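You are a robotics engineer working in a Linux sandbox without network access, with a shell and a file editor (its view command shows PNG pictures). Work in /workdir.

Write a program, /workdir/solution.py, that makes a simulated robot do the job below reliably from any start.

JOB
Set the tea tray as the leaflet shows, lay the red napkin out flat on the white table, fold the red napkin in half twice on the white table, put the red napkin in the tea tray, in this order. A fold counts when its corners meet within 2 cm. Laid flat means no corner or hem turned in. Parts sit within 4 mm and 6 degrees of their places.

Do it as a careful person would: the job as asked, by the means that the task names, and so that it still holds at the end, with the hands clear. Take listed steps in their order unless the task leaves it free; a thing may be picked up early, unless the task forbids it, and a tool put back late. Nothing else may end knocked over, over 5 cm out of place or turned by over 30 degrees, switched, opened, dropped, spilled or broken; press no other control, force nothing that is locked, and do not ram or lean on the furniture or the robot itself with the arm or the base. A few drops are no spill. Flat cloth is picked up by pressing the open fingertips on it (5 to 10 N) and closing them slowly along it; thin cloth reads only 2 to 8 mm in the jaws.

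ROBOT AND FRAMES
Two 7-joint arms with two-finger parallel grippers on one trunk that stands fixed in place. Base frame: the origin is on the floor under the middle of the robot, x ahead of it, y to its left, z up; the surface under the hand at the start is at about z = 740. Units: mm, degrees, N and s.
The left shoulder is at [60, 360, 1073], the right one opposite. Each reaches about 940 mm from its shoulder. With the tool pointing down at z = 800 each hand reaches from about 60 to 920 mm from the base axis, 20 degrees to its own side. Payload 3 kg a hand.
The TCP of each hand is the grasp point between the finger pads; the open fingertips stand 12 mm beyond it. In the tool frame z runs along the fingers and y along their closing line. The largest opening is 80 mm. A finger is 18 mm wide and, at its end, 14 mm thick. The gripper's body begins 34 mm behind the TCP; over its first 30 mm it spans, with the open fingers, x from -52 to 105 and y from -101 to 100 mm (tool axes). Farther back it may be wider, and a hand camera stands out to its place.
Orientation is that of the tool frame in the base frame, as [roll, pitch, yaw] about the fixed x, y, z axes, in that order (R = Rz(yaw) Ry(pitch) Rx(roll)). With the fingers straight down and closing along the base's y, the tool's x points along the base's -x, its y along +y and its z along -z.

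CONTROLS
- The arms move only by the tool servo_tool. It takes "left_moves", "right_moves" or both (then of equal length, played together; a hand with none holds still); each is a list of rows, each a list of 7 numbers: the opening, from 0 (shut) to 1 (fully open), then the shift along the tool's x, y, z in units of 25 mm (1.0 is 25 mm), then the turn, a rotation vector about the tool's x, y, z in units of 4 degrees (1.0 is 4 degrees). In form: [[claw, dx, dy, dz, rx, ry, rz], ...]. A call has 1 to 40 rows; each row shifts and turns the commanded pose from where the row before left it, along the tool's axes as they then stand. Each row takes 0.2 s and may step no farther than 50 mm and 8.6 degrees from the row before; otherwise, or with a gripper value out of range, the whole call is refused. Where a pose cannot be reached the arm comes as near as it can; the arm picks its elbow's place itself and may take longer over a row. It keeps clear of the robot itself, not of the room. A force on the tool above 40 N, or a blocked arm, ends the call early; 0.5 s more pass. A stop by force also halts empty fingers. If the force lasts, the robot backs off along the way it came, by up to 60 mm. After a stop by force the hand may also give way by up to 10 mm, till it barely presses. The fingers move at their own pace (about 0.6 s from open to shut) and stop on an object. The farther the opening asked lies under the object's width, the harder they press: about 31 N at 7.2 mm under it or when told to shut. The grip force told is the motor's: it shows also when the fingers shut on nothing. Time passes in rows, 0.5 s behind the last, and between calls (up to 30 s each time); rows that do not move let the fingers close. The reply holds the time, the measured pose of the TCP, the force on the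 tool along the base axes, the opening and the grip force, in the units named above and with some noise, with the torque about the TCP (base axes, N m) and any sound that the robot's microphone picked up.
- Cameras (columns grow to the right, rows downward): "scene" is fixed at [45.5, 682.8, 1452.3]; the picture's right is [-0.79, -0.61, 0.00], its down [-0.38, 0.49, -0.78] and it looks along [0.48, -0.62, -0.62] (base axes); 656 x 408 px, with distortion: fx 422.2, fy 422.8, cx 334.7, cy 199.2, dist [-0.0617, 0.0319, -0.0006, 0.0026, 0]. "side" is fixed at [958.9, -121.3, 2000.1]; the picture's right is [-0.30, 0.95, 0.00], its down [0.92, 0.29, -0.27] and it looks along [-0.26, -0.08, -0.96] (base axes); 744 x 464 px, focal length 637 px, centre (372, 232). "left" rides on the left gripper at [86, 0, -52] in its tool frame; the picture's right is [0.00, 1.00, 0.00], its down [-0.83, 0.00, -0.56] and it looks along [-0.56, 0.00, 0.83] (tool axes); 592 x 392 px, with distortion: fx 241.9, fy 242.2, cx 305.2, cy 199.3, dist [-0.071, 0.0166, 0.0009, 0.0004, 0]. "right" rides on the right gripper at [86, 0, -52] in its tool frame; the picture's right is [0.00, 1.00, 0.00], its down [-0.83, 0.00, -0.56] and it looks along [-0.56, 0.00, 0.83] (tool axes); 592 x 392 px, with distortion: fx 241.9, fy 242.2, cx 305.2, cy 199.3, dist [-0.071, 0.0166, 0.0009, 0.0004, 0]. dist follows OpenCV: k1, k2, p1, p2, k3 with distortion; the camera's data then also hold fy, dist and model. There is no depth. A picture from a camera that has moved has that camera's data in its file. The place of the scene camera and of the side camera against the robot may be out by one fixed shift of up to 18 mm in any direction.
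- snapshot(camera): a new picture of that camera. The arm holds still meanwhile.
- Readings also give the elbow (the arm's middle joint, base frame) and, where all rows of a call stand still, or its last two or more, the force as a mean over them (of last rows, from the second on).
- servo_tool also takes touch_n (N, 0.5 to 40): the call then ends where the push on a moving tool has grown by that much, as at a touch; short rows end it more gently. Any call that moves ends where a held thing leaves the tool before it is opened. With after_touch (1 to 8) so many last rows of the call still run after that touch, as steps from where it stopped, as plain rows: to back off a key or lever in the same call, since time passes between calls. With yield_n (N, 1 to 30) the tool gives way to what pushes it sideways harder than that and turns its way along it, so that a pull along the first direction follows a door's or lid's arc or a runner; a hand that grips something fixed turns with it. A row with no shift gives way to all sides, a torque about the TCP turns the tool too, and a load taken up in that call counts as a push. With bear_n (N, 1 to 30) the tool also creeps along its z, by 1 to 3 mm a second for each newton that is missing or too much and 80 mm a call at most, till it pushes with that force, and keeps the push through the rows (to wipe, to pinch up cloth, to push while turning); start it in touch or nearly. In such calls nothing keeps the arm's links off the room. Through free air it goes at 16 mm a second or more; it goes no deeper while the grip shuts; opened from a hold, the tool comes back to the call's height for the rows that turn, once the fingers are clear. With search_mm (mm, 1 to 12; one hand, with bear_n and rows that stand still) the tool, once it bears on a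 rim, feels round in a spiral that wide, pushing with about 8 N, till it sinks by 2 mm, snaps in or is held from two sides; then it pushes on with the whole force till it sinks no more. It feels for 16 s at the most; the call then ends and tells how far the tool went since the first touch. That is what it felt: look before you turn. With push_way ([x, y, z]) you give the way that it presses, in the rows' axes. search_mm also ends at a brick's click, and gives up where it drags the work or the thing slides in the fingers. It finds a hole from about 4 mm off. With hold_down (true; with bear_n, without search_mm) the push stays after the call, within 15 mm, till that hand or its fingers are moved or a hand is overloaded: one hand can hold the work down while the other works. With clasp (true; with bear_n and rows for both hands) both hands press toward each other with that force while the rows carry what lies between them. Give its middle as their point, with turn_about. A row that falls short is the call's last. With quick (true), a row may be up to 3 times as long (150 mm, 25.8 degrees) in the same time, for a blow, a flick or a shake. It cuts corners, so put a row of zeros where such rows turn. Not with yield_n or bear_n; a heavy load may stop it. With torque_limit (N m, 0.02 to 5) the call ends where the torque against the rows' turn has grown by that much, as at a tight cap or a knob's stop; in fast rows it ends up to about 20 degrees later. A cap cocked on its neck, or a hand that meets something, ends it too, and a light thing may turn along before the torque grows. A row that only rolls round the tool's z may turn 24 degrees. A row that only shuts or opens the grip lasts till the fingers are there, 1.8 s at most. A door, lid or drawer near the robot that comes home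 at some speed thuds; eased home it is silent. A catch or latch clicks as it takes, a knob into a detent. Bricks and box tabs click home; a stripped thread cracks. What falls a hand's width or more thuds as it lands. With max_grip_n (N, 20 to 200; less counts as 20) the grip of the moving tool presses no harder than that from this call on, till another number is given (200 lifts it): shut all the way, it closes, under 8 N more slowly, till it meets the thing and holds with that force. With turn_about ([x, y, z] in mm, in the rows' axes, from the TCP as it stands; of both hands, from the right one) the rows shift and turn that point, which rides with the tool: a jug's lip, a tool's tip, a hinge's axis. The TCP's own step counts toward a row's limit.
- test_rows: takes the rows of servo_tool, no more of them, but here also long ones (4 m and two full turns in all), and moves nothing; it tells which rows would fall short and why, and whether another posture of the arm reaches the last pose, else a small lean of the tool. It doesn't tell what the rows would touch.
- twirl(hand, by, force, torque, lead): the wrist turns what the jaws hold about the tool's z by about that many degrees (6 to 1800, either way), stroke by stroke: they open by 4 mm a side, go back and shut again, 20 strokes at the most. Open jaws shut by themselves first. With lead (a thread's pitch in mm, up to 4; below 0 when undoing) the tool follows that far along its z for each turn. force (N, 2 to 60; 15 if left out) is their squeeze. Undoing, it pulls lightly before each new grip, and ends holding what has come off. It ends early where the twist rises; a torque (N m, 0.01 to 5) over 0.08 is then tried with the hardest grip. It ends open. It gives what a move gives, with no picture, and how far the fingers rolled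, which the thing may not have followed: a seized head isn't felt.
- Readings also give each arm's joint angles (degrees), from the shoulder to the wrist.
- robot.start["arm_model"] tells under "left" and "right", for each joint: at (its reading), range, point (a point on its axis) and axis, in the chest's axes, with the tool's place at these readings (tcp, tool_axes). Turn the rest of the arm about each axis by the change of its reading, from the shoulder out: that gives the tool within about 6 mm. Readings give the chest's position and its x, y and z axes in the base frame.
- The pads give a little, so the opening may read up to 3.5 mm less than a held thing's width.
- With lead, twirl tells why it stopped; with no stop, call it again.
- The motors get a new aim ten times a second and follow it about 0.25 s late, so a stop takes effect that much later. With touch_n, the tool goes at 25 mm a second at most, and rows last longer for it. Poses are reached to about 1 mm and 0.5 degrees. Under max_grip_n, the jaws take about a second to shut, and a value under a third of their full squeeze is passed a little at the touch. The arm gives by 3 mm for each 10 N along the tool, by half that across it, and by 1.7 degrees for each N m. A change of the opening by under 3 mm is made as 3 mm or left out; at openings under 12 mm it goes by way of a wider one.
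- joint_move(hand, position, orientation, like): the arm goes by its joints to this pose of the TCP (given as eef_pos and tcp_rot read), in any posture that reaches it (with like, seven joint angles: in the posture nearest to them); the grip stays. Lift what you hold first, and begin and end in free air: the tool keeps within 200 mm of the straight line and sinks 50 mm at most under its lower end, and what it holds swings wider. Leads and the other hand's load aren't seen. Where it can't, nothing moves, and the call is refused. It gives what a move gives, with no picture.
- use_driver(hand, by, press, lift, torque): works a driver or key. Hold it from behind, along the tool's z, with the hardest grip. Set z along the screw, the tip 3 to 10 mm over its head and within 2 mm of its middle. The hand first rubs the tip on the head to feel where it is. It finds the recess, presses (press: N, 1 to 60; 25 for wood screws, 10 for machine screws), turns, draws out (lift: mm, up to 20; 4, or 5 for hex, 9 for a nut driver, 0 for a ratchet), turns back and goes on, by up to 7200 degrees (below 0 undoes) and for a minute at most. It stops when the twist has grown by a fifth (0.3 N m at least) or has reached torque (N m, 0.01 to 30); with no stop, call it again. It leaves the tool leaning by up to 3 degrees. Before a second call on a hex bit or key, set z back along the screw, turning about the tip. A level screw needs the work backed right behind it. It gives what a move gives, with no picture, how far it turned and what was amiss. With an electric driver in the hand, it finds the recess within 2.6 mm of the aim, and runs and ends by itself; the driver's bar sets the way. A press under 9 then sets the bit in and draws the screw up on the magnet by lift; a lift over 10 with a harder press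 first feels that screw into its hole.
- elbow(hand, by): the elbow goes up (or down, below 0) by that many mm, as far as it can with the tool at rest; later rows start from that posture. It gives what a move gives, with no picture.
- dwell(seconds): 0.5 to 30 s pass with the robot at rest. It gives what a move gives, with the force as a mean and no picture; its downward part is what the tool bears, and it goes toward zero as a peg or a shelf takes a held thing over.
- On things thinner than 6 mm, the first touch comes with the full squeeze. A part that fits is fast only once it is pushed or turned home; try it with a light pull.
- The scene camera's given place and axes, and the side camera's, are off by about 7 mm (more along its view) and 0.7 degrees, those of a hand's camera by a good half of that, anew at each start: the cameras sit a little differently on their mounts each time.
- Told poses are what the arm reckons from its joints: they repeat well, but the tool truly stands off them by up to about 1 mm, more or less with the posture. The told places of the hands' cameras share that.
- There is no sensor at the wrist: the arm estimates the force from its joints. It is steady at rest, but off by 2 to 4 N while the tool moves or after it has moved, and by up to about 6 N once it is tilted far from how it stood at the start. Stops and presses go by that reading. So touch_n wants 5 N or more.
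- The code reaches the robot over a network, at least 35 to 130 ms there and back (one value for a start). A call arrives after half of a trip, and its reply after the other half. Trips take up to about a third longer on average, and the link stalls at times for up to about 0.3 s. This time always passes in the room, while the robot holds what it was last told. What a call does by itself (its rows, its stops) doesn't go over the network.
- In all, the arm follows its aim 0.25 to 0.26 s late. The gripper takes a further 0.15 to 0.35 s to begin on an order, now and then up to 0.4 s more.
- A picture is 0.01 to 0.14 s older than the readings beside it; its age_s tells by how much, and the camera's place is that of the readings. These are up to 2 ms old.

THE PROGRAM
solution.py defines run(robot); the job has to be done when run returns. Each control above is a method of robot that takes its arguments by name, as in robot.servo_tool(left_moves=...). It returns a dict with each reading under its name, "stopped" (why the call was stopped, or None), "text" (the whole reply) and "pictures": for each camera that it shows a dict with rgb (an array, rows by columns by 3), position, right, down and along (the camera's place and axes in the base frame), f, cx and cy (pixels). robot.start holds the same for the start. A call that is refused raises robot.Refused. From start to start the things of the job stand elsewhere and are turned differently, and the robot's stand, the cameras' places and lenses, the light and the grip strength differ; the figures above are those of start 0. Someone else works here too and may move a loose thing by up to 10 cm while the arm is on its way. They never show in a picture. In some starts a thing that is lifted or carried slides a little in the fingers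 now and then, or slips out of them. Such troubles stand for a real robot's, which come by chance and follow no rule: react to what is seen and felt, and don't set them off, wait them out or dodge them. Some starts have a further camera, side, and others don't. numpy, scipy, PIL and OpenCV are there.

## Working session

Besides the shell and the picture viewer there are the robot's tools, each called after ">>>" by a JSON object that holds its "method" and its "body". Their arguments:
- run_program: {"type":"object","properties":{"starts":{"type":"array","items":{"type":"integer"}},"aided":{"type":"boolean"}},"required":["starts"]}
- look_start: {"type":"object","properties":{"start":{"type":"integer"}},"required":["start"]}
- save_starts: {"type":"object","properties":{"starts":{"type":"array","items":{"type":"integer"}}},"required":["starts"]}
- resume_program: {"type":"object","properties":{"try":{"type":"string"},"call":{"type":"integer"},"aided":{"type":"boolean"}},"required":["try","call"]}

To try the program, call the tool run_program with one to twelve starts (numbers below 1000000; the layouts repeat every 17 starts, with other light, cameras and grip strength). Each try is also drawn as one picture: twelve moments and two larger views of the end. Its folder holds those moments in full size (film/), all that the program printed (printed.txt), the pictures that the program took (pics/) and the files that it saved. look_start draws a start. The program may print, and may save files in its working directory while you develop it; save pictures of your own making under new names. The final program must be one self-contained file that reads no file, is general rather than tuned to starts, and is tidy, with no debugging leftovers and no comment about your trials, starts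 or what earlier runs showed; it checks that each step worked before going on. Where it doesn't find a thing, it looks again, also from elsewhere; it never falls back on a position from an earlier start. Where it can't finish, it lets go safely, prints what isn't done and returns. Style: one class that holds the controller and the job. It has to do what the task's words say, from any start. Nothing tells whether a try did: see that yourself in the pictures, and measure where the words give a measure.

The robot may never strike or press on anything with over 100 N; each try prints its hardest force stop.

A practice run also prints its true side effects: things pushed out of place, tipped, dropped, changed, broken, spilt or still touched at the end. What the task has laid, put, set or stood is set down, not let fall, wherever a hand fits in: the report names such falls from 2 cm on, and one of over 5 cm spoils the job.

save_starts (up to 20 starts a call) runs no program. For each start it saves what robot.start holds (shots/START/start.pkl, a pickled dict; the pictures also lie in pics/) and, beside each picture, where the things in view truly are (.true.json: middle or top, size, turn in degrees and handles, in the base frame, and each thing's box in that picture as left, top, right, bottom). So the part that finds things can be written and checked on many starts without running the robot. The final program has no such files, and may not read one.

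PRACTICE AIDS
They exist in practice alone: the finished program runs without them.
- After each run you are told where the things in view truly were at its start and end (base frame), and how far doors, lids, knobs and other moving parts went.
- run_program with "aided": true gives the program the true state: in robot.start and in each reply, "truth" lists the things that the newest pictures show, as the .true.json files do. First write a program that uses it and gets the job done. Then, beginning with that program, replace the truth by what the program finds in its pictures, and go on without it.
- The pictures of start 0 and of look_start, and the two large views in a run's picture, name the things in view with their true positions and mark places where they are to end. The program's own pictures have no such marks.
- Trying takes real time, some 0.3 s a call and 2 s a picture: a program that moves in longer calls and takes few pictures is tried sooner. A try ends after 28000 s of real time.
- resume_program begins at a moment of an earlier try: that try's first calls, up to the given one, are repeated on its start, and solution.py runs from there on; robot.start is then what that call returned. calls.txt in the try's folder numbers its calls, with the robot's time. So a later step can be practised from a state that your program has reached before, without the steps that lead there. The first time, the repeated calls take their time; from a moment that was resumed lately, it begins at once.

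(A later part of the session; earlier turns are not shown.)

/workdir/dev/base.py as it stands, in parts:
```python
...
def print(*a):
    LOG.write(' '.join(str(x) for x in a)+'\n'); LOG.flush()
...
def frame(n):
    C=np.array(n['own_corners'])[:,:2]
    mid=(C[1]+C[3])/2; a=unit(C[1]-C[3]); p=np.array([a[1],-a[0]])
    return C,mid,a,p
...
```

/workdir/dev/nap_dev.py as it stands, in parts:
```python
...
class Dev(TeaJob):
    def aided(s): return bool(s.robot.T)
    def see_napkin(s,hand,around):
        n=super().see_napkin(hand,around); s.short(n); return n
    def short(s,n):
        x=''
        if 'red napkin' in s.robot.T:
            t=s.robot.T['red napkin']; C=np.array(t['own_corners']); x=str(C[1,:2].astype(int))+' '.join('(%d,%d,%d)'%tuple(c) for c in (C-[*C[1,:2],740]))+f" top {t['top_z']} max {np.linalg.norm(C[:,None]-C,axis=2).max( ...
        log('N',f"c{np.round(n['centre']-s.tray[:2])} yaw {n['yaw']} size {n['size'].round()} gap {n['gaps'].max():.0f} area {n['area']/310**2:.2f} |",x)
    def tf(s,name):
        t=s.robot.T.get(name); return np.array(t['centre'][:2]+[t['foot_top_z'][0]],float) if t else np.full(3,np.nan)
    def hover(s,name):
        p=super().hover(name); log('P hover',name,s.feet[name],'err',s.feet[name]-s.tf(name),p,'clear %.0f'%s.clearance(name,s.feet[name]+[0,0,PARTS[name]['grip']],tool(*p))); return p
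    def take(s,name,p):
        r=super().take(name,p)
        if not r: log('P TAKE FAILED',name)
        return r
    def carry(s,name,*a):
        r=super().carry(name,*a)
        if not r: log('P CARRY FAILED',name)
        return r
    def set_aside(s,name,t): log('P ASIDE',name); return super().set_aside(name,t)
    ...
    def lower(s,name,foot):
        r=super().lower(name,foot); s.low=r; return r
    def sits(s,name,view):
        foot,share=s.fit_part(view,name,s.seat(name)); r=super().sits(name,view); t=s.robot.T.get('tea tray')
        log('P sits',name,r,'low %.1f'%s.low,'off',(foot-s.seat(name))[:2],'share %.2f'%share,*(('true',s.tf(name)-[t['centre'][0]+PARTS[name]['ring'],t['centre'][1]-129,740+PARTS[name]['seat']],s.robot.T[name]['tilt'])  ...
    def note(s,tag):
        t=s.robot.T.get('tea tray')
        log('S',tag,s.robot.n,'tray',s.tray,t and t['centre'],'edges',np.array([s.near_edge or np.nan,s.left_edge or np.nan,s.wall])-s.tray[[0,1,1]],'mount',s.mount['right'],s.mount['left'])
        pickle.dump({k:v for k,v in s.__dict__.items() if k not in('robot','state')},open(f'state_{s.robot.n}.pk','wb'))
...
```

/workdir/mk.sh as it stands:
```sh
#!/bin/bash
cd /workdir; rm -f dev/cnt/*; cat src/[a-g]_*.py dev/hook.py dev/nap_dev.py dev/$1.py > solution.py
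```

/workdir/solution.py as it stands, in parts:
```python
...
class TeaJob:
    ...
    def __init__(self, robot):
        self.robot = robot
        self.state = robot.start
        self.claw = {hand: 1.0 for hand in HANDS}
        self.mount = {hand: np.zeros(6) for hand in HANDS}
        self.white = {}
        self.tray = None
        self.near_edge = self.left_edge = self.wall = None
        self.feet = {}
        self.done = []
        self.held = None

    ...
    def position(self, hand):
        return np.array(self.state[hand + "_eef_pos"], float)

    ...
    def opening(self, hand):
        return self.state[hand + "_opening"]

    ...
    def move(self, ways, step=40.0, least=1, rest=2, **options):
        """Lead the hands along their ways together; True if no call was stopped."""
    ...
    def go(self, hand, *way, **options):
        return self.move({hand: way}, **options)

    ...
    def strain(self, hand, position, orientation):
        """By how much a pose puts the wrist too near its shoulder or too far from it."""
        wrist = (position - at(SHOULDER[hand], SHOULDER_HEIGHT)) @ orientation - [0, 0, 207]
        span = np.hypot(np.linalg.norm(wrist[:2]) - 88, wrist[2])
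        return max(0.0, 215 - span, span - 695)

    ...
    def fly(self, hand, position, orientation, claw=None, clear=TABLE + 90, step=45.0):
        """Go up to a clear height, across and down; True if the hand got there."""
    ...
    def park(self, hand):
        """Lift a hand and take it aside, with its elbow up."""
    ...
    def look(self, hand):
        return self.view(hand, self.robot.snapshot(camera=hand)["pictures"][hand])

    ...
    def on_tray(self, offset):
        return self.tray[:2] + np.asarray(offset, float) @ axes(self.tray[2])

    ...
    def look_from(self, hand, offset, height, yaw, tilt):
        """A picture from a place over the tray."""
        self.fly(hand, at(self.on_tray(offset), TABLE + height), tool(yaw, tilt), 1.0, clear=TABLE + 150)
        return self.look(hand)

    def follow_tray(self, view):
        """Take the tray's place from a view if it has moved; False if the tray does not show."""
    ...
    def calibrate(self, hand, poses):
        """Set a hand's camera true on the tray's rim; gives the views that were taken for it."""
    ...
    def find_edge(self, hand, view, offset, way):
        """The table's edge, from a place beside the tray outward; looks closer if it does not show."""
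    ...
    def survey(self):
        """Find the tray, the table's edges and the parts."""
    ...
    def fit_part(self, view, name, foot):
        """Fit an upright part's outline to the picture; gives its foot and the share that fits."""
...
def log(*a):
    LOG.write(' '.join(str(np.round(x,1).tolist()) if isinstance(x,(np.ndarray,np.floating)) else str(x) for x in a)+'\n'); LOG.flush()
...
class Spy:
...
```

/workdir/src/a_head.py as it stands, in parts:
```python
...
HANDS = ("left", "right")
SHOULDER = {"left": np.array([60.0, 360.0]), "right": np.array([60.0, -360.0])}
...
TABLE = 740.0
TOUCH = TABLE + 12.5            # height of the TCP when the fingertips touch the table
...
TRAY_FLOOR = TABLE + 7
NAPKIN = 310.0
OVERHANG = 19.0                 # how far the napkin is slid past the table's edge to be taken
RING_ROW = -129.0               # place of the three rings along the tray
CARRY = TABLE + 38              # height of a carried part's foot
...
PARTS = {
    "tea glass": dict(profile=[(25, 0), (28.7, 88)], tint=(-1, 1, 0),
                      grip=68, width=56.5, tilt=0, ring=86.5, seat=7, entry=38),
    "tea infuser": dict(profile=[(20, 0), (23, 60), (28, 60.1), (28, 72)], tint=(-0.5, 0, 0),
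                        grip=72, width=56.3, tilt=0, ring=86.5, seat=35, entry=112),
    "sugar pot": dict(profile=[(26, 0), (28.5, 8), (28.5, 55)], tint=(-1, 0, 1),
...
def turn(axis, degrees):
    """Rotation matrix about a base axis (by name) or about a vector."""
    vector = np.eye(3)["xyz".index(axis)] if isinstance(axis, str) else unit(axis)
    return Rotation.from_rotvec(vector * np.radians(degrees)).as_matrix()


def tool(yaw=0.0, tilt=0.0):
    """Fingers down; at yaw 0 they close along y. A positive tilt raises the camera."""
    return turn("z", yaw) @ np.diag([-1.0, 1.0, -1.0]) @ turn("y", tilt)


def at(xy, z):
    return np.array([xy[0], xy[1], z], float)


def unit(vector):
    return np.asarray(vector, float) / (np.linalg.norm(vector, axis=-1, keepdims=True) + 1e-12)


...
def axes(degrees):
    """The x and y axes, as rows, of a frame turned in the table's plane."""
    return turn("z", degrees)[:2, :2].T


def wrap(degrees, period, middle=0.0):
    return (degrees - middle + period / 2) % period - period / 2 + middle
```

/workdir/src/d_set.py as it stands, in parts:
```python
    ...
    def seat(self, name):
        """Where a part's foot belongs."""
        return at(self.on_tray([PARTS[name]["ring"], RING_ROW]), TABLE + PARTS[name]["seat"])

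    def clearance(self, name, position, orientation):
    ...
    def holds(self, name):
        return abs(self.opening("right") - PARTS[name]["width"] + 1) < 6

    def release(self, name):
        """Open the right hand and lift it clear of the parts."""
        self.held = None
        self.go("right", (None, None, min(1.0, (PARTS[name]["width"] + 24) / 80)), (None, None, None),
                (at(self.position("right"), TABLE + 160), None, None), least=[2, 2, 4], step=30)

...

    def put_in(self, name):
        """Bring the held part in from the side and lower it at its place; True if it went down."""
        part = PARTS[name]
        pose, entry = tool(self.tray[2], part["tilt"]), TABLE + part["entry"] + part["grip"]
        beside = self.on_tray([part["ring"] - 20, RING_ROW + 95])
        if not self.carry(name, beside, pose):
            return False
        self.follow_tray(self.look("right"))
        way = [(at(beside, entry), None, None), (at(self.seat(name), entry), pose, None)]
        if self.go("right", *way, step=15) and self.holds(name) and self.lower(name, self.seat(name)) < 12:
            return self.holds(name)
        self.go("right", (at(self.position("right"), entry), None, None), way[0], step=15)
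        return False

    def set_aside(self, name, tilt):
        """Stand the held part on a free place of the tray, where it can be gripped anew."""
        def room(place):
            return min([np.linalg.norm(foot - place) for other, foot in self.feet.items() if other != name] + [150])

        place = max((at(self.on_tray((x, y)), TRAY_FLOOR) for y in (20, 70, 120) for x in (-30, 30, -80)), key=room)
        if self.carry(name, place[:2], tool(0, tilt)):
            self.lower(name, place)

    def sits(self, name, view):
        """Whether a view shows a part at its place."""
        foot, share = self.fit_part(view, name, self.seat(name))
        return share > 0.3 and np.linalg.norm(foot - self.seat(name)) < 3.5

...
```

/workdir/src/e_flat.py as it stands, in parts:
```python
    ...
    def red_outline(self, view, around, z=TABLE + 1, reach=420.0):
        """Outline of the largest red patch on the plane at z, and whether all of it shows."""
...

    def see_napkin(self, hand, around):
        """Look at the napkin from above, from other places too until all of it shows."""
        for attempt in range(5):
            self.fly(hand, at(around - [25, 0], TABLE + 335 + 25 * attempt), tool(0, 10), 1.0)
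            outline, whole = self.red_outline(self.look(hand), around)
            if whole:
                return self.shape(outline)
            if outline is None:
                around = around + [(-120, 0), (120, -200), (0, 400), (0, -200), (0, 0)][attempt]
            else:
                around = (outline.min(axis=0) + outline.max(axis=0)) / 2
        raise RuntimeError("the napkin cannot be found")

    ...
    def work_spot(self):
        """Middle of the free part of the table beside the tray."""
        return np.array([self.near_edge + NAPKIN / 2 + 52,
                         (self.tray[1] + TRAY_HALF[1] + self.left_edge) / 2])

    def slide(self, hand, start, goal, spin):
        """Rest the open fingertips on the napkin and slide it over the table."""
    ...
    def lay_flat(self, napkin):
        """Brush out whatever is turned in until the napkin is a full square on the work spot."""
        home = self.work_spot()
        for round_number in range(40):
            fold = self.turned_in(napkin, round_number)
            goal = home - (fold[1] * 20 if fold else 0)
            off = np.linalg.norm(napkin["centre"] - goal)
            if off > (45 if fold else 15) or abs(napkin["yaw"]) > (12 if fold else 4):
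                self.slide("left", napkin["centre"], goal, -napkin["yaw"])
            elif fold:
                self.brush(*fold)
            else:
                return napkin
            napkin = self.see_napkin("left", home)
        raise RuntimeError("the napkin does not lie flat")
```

```bash
cd /workdir; cp -r src src_v1; python3 - <<'E'
import re
def sub(path, old, new):
    s=open(path).read(); assert s.count(old)==1,(path,old,s.count(old)); open(path,'w').write(s.replace(old,new))
# ---- tea set: feel round, settle
sub('src/a_head.py','''        self.feet = {}
''','''        self.feet = {}
        self.off_ring = {}
''')
sub('src/a_head.py','''OVERHANG = 19.0                 # how far the napkin is slid past the table's edge to be taken
''','')
sub('src/d_set.py','''        """Where a part's foot belongs."""
        return at(self.on_tray([PARTS[name]["ring"], RING_ROW]), TABLE + PARTS[name]["seat"])
''','''        """Where a part's foot belongs: in its ring, or on the part that already stands there."""
        ring = PARTS[name]["ring"]
        return at(self.on_tray([ring, RING_ROW]) + self.off_ring.get(ring, 0.0), TABLE + PARTS[name]["seat"])
''')
s=open('src/d_set.py').read()
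i=s.index('    def put_in(self'); j=s.index('    def set_aside(self'); k=s.index('    def sits(self')
s=s[:i]+'''    def ease_in(self, name):
        """Lower the held part at its place, feeling round if it stops high; gives how high it stays."""
        for shift in ((0, 0), (2.5, 0), (-2.5, 0), (0, 2.5), (0, -2.5), (0, 0)):
            foot, here = self.seat(name) + at(shift, 0), self.position("right")
            level = foot[2] + PARTS[name]["grip"] + 11
            if here[2] < level:
                self.go("right", (at(here, level), None, None), (at(foot, level), None, None), step=5)
            high = self.lower(name, foot)
            if not 4.5 < high < 12:
                break
        return high

    def put_in(self, name):
        """Bring the held part in from the side and lower it; gives how high it stays, or None."""
        part = PARTS[name]
        pose, entry = tool(self.tray[2], part["tilt"]), TABLE + part["entry"] + part["grip"]
        beside = self.on_tray([part["ring"] - 20, RING_ROW + 95])
        if not self.carry(name, beside, pose):
            return None
        self.follow_tray(self.look("right"))
        way = [(at(beside, entry), None, None), (at(self.seat(name), entry), pose, None)]
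        if self.go("right", *way, step=15) and self.holds(name):
            high = self.ease_in(name)
            if high < 12:
                return high
        self.go("right", (at(self.position("right"), entry), None, None), way[0], step=15)
        return None

'''+s[j:k]+'''    def settle(self, name, high):
        """Whether a part that was put in is seen to sit; one that is askew is set down anew."""
        for attempt in range(4):
            view = self.look("right")
            self.follow_tray(view)
            foot, share = self.fit_part(view, name, self.seat(name))
            if share < 0.3:
                break
            if high <= 4.5 and np.linalg.norm(foot - self.seat(name)) < 3.5:
                self.off_ring.setdefault(PARTS[name]["ring"], (foot - self.seat(name))[:2])
                return True
            if attempt < 3:
                self.feet[name] = foot
                if self.take(name, tool(self.tray[2], PARTS[name]["tilt"])):
                    high = self.ease_in(name)
                self.release(name)
        return False

    def set_part(self, name):
        """Take a part to its place, again and again until it is seen to sit there."""
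        for attempt in range(6):
            yaw, tilt = self.hover(name)
            ready = self.take(name, tool(yaw, tilt)) and tilt == PARTS[name]["tilt"]
            high = self.put_in(name) if ready else None
            if high is None and self.held and self.holds(name):
                self.set_aside(name, tilt)
            self.release(name)
            if high is not None and self.settle(name, high):
                self.done.append(name)
                return
        raise RuntimeError(f"the {name} does not sit in its place")

'''
open('src/d_set.py','w').write(s)
sub('src/e_flat.py','''    def see_napkin(self, hand, around):''','''    def see_napkin(self, hand, around, yaw=0.0):''')
sub('src/e_flat.py','''at(around - [25, 0], TABLE + 335 + 25 * attempt), tool(0, 10), 1.0)''','''at(around - 25 * axes(yaw)[0], TABLE + 335 + 25 * attempt), tool(yaw, 10), 1.0)''')
E
cat > src/f_fold.py <<'E'
    def pat(self, hand, napkin, corners, level):
        """Pat those corners that are within reach down to a level, so that none stands up."""
        for corner in corners:
            spot = at(corner + unit(napkin["centre"] - corner) * 10, level)
            for tilt in (0, 12, -12, 25):
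                pose = tool(0, tilt)
                low = spot - pose[:, 2] * (TOUCH - TABLE) + [0, 0, abs(tilt) / 6]
                if self.strain(hand, low + [0, 0, 30], pose) == 0:
                    if self.fly(hand, low + [0, 0, 40], pose, 0.0):
                        self.go(hand, (low, None, None), (None, None, None), (low + [0, 0, 40], None, None),
                                least=[4, 2, 4], rest=0)
                    break

    # --------------------------------------------------------------- folding

    def has_cloth(self, hand):
        return 0.8 < self.opening(hand) < 14

    def first_fold(self, napkin):
        """Pinch the middles of two opposite hems, lift, and lay the two halves down together.

        The middles are taken from two opposite views, in which the camera's errors cancel.
        """
        along, across = axes(napkin["yaw"])
        near_right, near_left, far_left, far_right = np.mean(
            [self.see_napkin("left", napkin["centre"], yaw)["corners"] for yaw in (90, -90)], axis=0)
        grips = {"left": (near_left + far_left) / 2 - across * 20 + along,
                 "right": (near_right + far_right) / 2 + across * 20 + along}
        poses = {"left": tool(napkin["yaw"] - 90), "right": tool(napkin["yaw"] + 90)}
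        self.grips = grips

        def both(*points, **options):
            return self.move({hand: [(at(grips[hand] + along * shift, TOUCH + height), poses[hand], None)
                                     for shift, height in points] for hand in HANDS}, **options)

        if not all(self.fly(hand, at(grips[hand], TOUCH + 35), poses[hand], 0.5) for hand in HANDS):
            raise RuntimeError("the napkin's hems are out of reach")
        both((0, 7.5), rest=0)
        self.move({hand: [(None, None, None), (None, None, 0.0)] for hand in HANDS},
                  least=[7, 6], rest=3, bear_n=7)
        if all(map(self.has_cloth, HANDS)):
            both((0, 5), (0, 5), (0, 35), least=[1, 2, 4], rest=0)
            hang, ahead = NAPKIN / 2 - 15, max(0.0, 520 - napkin["centre"][0])
            if both((0, 60), (0, hang + 50), (35 + ahead, hang + 50), (35 + ahead, hang + 25), step=20):
                both((ahead + 20, hang), (ahead - 25, 0.72 * hang), (ahead - 0.8 * hang, 25),
                     (ahead - hang, 8), step=15)
        self.move({hand: [(None, None, 0.4), (None, None, None),
                          (self.position(hand) + [0, 0, 70], None, None)] for hand in HANDS},
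                  least=[1, 2, 4], rest=0)

    def pad_pose(self, tip, way, lean, yaw, width=0.0):
        """Pose with the rear fingertip at tip and the hand leaning toward the level direction way."""
        leaning = turn(np.cross([0, 0, 1], at(way, 0)), lean)
        return tip + leaning @ at(way * width / 2, TOUCH - TABLE), leaning @ tool(yaw), width / 80

    def end_of(self, napkin, sign):
        """Middle of the napkin's far (sign 1) or near (sign -1) end."""
        along, across = frame = axes(napkin["yaw"])
        local = (napkin["outline"] - napkin["centre"]) @ frame.T * [sign, 1]
        hem = local[(local[:, 0] > 0) & (np.abs(local[:, 1]) < 30), 0]
        sides = local[np.abs(local[:, 0] - np.median(hem) + 25) < 15, 1]
        return napkin["centre"] + along * sign * np.median(hem) + across * (sides.min() + sides.max()) / 2

    def hang_over_edge(self, hand, napkin, y, yaw, overhang):
        """Slide the napkin till its near end (at yaw 0) or corner (at yaw 45) is past the table's edge.

        Gives the napkin as it then lies, and that end or corner.
        """
        for attempt in range(5):
            end = napkin["outline"][napkin["outline"][:, 0].argmin()] if yaw else self.end_of(napkin, -1)
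            goal = np.array([self.near_edge - overhang + (napkin["centre"] - end)[0], y])
            spin = wrap(yaw - napkin["yaw"], 90)
            if np.all(np.abs(napkin["centre"] - goal) < [4, 15]) and abs(spin) < (4 if yaw else 2.5):
                return napkin, end
            self.slide(hand, napkin["centre"], goal, spin)
            napkin = self.see_napkin(hand, goal)
        raise RuntimeError("the napkin does not slide to the table's edge")

    def scoop(self, hand, end, depth):
        """Raise an overhanging end with one pad and shut on its faces, that deep in the jaws.

        Gives the fingertips' place, or None if the jaws stayed empty.
        """
        ahead, yaw, lean, wide = np.array([1.0, 0.0]), 90 if hand == "right" else -90, -20, 76.0
        hinge = self.near_edge + 9
        arc = [np.array([hinge - (hinge - end[0]) * np.cos(angle) + min(4, 2 + 4 * angle), end[1],
                         TABLE + 1 + (hinge - end[0]) * np.sin(angle)]) - turn("y", lean) @ [0, 0, up]
               for angle, up in zip(np.radians(np.linspace(0, 55, 7)), np.linspace(15, depth, 7))]

        def pose(tip, width=wide):
            return self.pad_pose(tip, ahead, lean, yaw, width)

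        if not self.fly(hand, *pose(arc[0] + [-20, 0, 45]), clear=TABLE + 130):
            raise RuntimeError("the table's edge is out of reach")
        self.go(hand, pose(arc[0] + [-20, 0, -1]), pose(arc[0] + [-9, 0, -1]), step=12, rest=0)
        self.go(hand, *map(pose, arc), step=6, rest=1)
        widths, rise = np.linspace(wide, 0, 11), np.array([6.0, 0, 8])
        self.go(hand, *[pose(arc[-1] + rise * i / 12, widths[max(0, i - 2)])[:2] + (widths[min(i, 10)] / 80,)
                        for i in range(1, 13)], step=6)
        if self.has_cloth(hand):
            return arc[-1] + rise
        self.go(hand, pose(arc[-1] + [-10, 0, 15]), pose(arc[-1] + [-20, 0, 80]), least=4)
        return None

    def let_down(self, hand, tip, way, yaw):
        """Lean forward, open the front finger away from the held hem so that it sinks flat, and rise."""
        self.go(hand, self.pad_pose(tip + [0, 0, 2], way, 20, yaw), least=6)
        self.go(hand, (None, None, 0.2), rest=4)
        self.go(hand, self.pad_pose(tip + [0, 0, 10], way, 12, yaw, 56), least=6, rest=4)
        self.go(hand, self.pad_pose(tip + [0, 0, 70], way, 0, yaw, 56), least=3, rest=0)

    def second_fold(self, hand, strip):
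        """Take the strip's near end at the table's edge and carry it over onto the far end.

        The strip is first drawn taut. Where its far end then lies tells how deep the hem is in the jaws.
        The hand leans back all the way, so that the free corners trail and are not tucked under.
        """
        ahead, yaw, along = np.array([1.0, 0.0]), 90 if hand == "right" else -90, axes(strip["yaw"])[0]
        far, start = self.end_of(strip, 1), self.scoop(hand, self.end_of(strip, -1), 15)
        if start is None:
            return
        start = start - at(along * 12, 0)
        self.go(hand, self.pad_pose(start, ahead, -20, yaw), step=4)

        def arch(goal, shares):
            heights = np.interp(shares, [0, 0.2, 0.65, 1], [start[2], TABLE + 65, TABLE + 65, TABLE + 24])
            leans = np.interp(shares, [0, 0.15, 0.7, 1], [-20, -25, -25, -14])
            return [self.pad_pose(at(start[:2] + (goal - start[:2]) * share, z), ahead, lean, yaw)
                    for share, z, lean in zip(shares, heights, leans)]

        self.go(hand, *arch(far - along * 45, np.linspace(0, 0.6, 10)[1:]), step=20)
        outline = self.red_outline(self.look(hand), far)[0]
        local = np.empty((0, 2)) if outline is None else (outline - far) @ axes(strip["yaw"]).T
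        hem = local[(np.abs(local[:, 0] + 18) < 28) & (np.abs(local[:, 1]) < 30), 0]
        drawn = -np.median(hem) if len(hem) > 20 else 16.0
        goal = far - along * (drawn + 31)
        self.dbg = (drawn, drawn - (self.end_of(strip, -1) - start[:2]) @ along, len(hem), goal)
        self.go(hand, *arch(goal, np.linspace(0.6, 1, 8)[1:]), step=20)
        self.let_down(hand, at(goal, TABLE + 14), ahead, yaw)

    def carry_to_tray(self, corner):
        """Take the folded napkin by its loose corners and lay it down on the free part of the tray."""
        start = self.scoop("right", corner, 23)
        if start is None:
            return
        back, way, yaw, hang = np.array([-1.0, 0.0]), unit([-1.0, 1.0]) @ axes(self.tray[2]), 45 + self.tray[2], 195.0
        goal = at(self.on_tray([0, 55]) + way * 78, TRAY_FLOOR + 14)

        def over(behind, above, lean):
            return self.pad_pose(goal + at(-way * behind, above), way, lean, yaw)

        self.go("right", self.pad_pose(start + [30, 0, 70], back, 10, 90),
                self.pad_pose(at(start + [90, 0, 0], TABLE + hang + 55), back, 0, 90),
                over(hang + 15, hang + 30, 0), step=15)
        self.go("right", *[over(behind * hang, above * hang, lean) for behind, above, lean in (
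            (1.0, 0.9, 0), (0.75, 0.65, 4), (0.45, 0.37, 8), (0.2, 0.13, 10), (0, 0, 12))], step=12)
        self.let_down("right", goal, way, yaw)

E
cat > src/g_job.py <<'E'
    # --------------------------------------------------------------- the job

    def set_tray(self):
        self.survey()
        for name in PARTS:
            self.set_part(name)
        self.park("right")

    def survey_left(self):
        """Set the left camera true and measure the free part of the table with it."""
        view = self.look_from("left", (-90, 400), 335, 0, 15)
        self.calibrate("left", [((-60, 185), 200, 45, 20), ((-40, 190), 170, 90, 20),
                                ((-80, 120), 250, 105, 22)])
        self.left_edge = self.find_edge("left", view, (-100, 300), (0, 1))
        self.near_edge = self.find_edge("left", view, (-160, 350), (-1, 0))

    def edge_work(self):
        """The hand that reaches the whole strip when it lies at the near edge, and where along the edge."""
        y = self.tray[1] + 285
        if np.linalg.norm([self.near_edge + 297, y] - SHOULDER["right"]) < 760:
            return "right", y
        return "left", max(y, 110.0)

    def lay_out(self):
        self.survey_left()
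        self.napkin = self.lay_flat(self.see_napkin("left", self.work_spot()))

    def fold_once(self):
        for attempt in range(3):
            self.first_fold(self.napkin)
            self.park("right")
            self.napkin = self.see_napkin("left", self.work_spot())
            if self.napkin["size"][0] < 0.6 * NAPKIN:
                return
            self.napkin = self.lay_flat(self.napkin)
        raise RuntimeError("the first fold does not take")

    def fold_twice(self):
        hand, y = self.edge_work()
        if hand == "right":
            self.park("left")
        spot = np.array([self.near_edge + NAPKIN / 2 + 25, max(y, self.napkin["centre"][1])])
        self.slide(hand, self.napkin["centre"], spot, 90 - self.napkin["yaw"])
        self.napkin = self.see_napkin(hand, spot)
        for attempt in range(3):
            strip = self.hang_over_edge(hand, self.napkin, y, 0, 19)[0]
            self.second_fold(hand, strip)
            self.napkin = self.see_napkin(hand, strip["centre"] + [70, 0])
            if self.napkin["size"][0] < 0.9 * NAPKIN:
                break
        self.pat(hand, self.napkin, self.napkin["corners"][2:3], TABLE + 5)
        self.napkin = self.see_napkin(hand, self.napkin["centre"])

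    def put_away(self):
        hand, y = self.edge_work()
        spot = np.array([self.near_edge + 125, y + 25])
        self.slide(hand, self.napkin["centre"], spot, 135 - self.napkin["yaw"])
        corner = self.hang_over_edge(hand, self.see_napkin(hand, spot), y + 10, 45, 34)[1]
        self.park("left")
        self.carry_to_tray(corner)
        self.napkin = self.see_napkin("right", self.on_tray([-20, 48]))
        self.pat("right", self.napkin, self.napkin["corners"][1:2], TRAY_FLOOR + 4)
        self.napkin = self.see_napkin("right", self.on_tray([-20, 48]))
        self.park("right")
E
python3 - <<'E'
def sub(path, old, new):
    s=open(path).read(); assert s.count(old)==1,(path,old,s.count(old)); open(path,'w').write(s.replace(old,new))
sub('/workdir/src/e_flat.py','''            else:
                return napkin
''','''            else:
                self.pat("left", napkin, napkin["corners"], TABLE)
                return napkin
''')
s=open('/workdir/src/e_flat.py').read().rstrip('\n')+'\n\n'; open('/workdir/src/e_flat.py','w').write(s)
sub('/workdir/src/a_head.py','''        self.held = None
''','''        self.held = None
        self.napkin = None
''')
p='/workdir/dev/nap_dev.py'
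sub(p,'''    def see_napkin(s,hand,around):
        n=super().see_napkin(hand,around); s.short(n); return n''','''    def see_napkin(s,hand,around,yaw=0.0):
        n=super().see_napkin(hand,around,yaw); s.short(n); return n
    def first_fold(s,n):
        s.G=None; super().first_fold(n)
    def has_cloth(s,h):
        r=super().has_cloth(h); x=''
        if getattr(s,'G',1) is None and s.aided():
            C=np.array(s.robot.T['red napkin']['own_corners'])[:,:2]; C=C[[np.argmax(C@w) for w in([-1,-1],[-1,1],[1,1],[1,-1])]]; al=unit(C[2]+C[3]-C[0]-C[1]); m=(C[1]+C[2])/2 if h=='left' else (C[0]+C[3])/2
            x='aim %.1f at %.1f'%((s.grips[h]-m)@al,(s.position(h)[:2]-m)@al)
            if h=='right': s.G=1
        log('H',h,s.opening(h),x,'' if r else 'EMPTY'); return r''')
s=open(p).read(); i=s.index('    def sits('); j=s.index('    def note(')
s=s[:i]+'''    def settle(s,name,high):
        n=s.robot.n; r=super().settle(name,high); t=s.robot.T.get('tea tray')
        log('P sits',name,r,'high %.1f'%high,'RETAKEN'*(s.robot.n>n+1),'off',s.off_ring.get(PARTS[name]['ring']),*(('true',s.tf(name)-[t['centre'][0]+PARTS[name]['ring'],t['centre'][1]-129,740+PARTS[name]['seat']],s.robot.T[name]['tilt']) if t and name in s.robot.T else ())); return r
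'''+s[j:]
s=s.replace("r=super().lower(name,foot); s.low=r; return r","r=super().lower(name,foot)\n        if r>4.5: log('P HIGH',name,'%.1f'%r)\n        return r")
open(p,'w').write(s)
E
cat > dev/e34.py <<'E'
def run(robot):
    s=Dev(Spy(robot))
    try:
        for f,tag in((s.set_tray,'set'),(s.lay_out,'flat'),(s.fold_once,'fold1'),(s.fold_twice,'fold2'),(s.put_away,'end')):
            f(); s.note(tag)
    except RuntimeError as e: log('S FAILED',e)
E
cat > dev/st.py <<'E'
import sys,glob,re
def f(l): return re.sub(r'.*size \[(\S+), (\S+)\] gap (\d+).*\] ?(\(.*) top (\d+).* max (\d+)',r'\1x\2 g\3 \4 t\5 m\6',re.sub(r'\[ *([\d.]+)\. +([\d.]+)\. *\]',r'[\1, \2]',l.strip())).replace('.0','')
for d in sorted(glob.glob(f'/workdir/runs/{int(sys.argv[1]):03d}_*'),key=lambda d:int(d.split('start')[-1])):
    L=[l for l in open(d+'/log.txt') if re.match(r'(S|N|F2|P|H) ',l)]
    print(d.split('start')[-1], [l.strip()[2:40] for l in L if re.search('FAILED|ASIDE|SEARCH|sits.*False|HIGH|RETAKEN|EMPTY',l)],' '.join(l.strip()[2:].replace('left','L').replace('right','R') for l in L if l[0]=='H'))
    for k,l in enumerate(L):
        N=[x for x in L[:k] if x[0]=='N']
        if l.startswith('S fold1'): print('  f1',l.split()[2],f(N[-1]))
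        if l.startswith('S fold2'): print('  f2',l.split()[2],f(N[-1]),'pre',N[-2].split()[-1],[x[3:24] for x in L[:k] if x[0]=='F'][-1])
        if l.startswith('S end'): print('  end',N[-1].split(' yaw')[0][3:],f(N[-1]),'pre',N[-2].split()[-1],'tip',N[-3].split()[-1])
E
./mk.sh e34; python3 -c "import ast;ast.parse(open('solution.py').read())"
```

```text
Traceback (most recent call last):
  File "<stdin>", line 5, in <module>
  File "<stdin>", line 3, in sub
AssertionError: ('src/a_head.py', '        self.feet = {}\n', 0)
Traceback (most recent call last):
  File "<stdin>", line 10, in <module>
  File "<stdin>", line 2, in sub
AssertionError: ('/workdir/src/a_head.py', '        self.held = None\n', 0)
```

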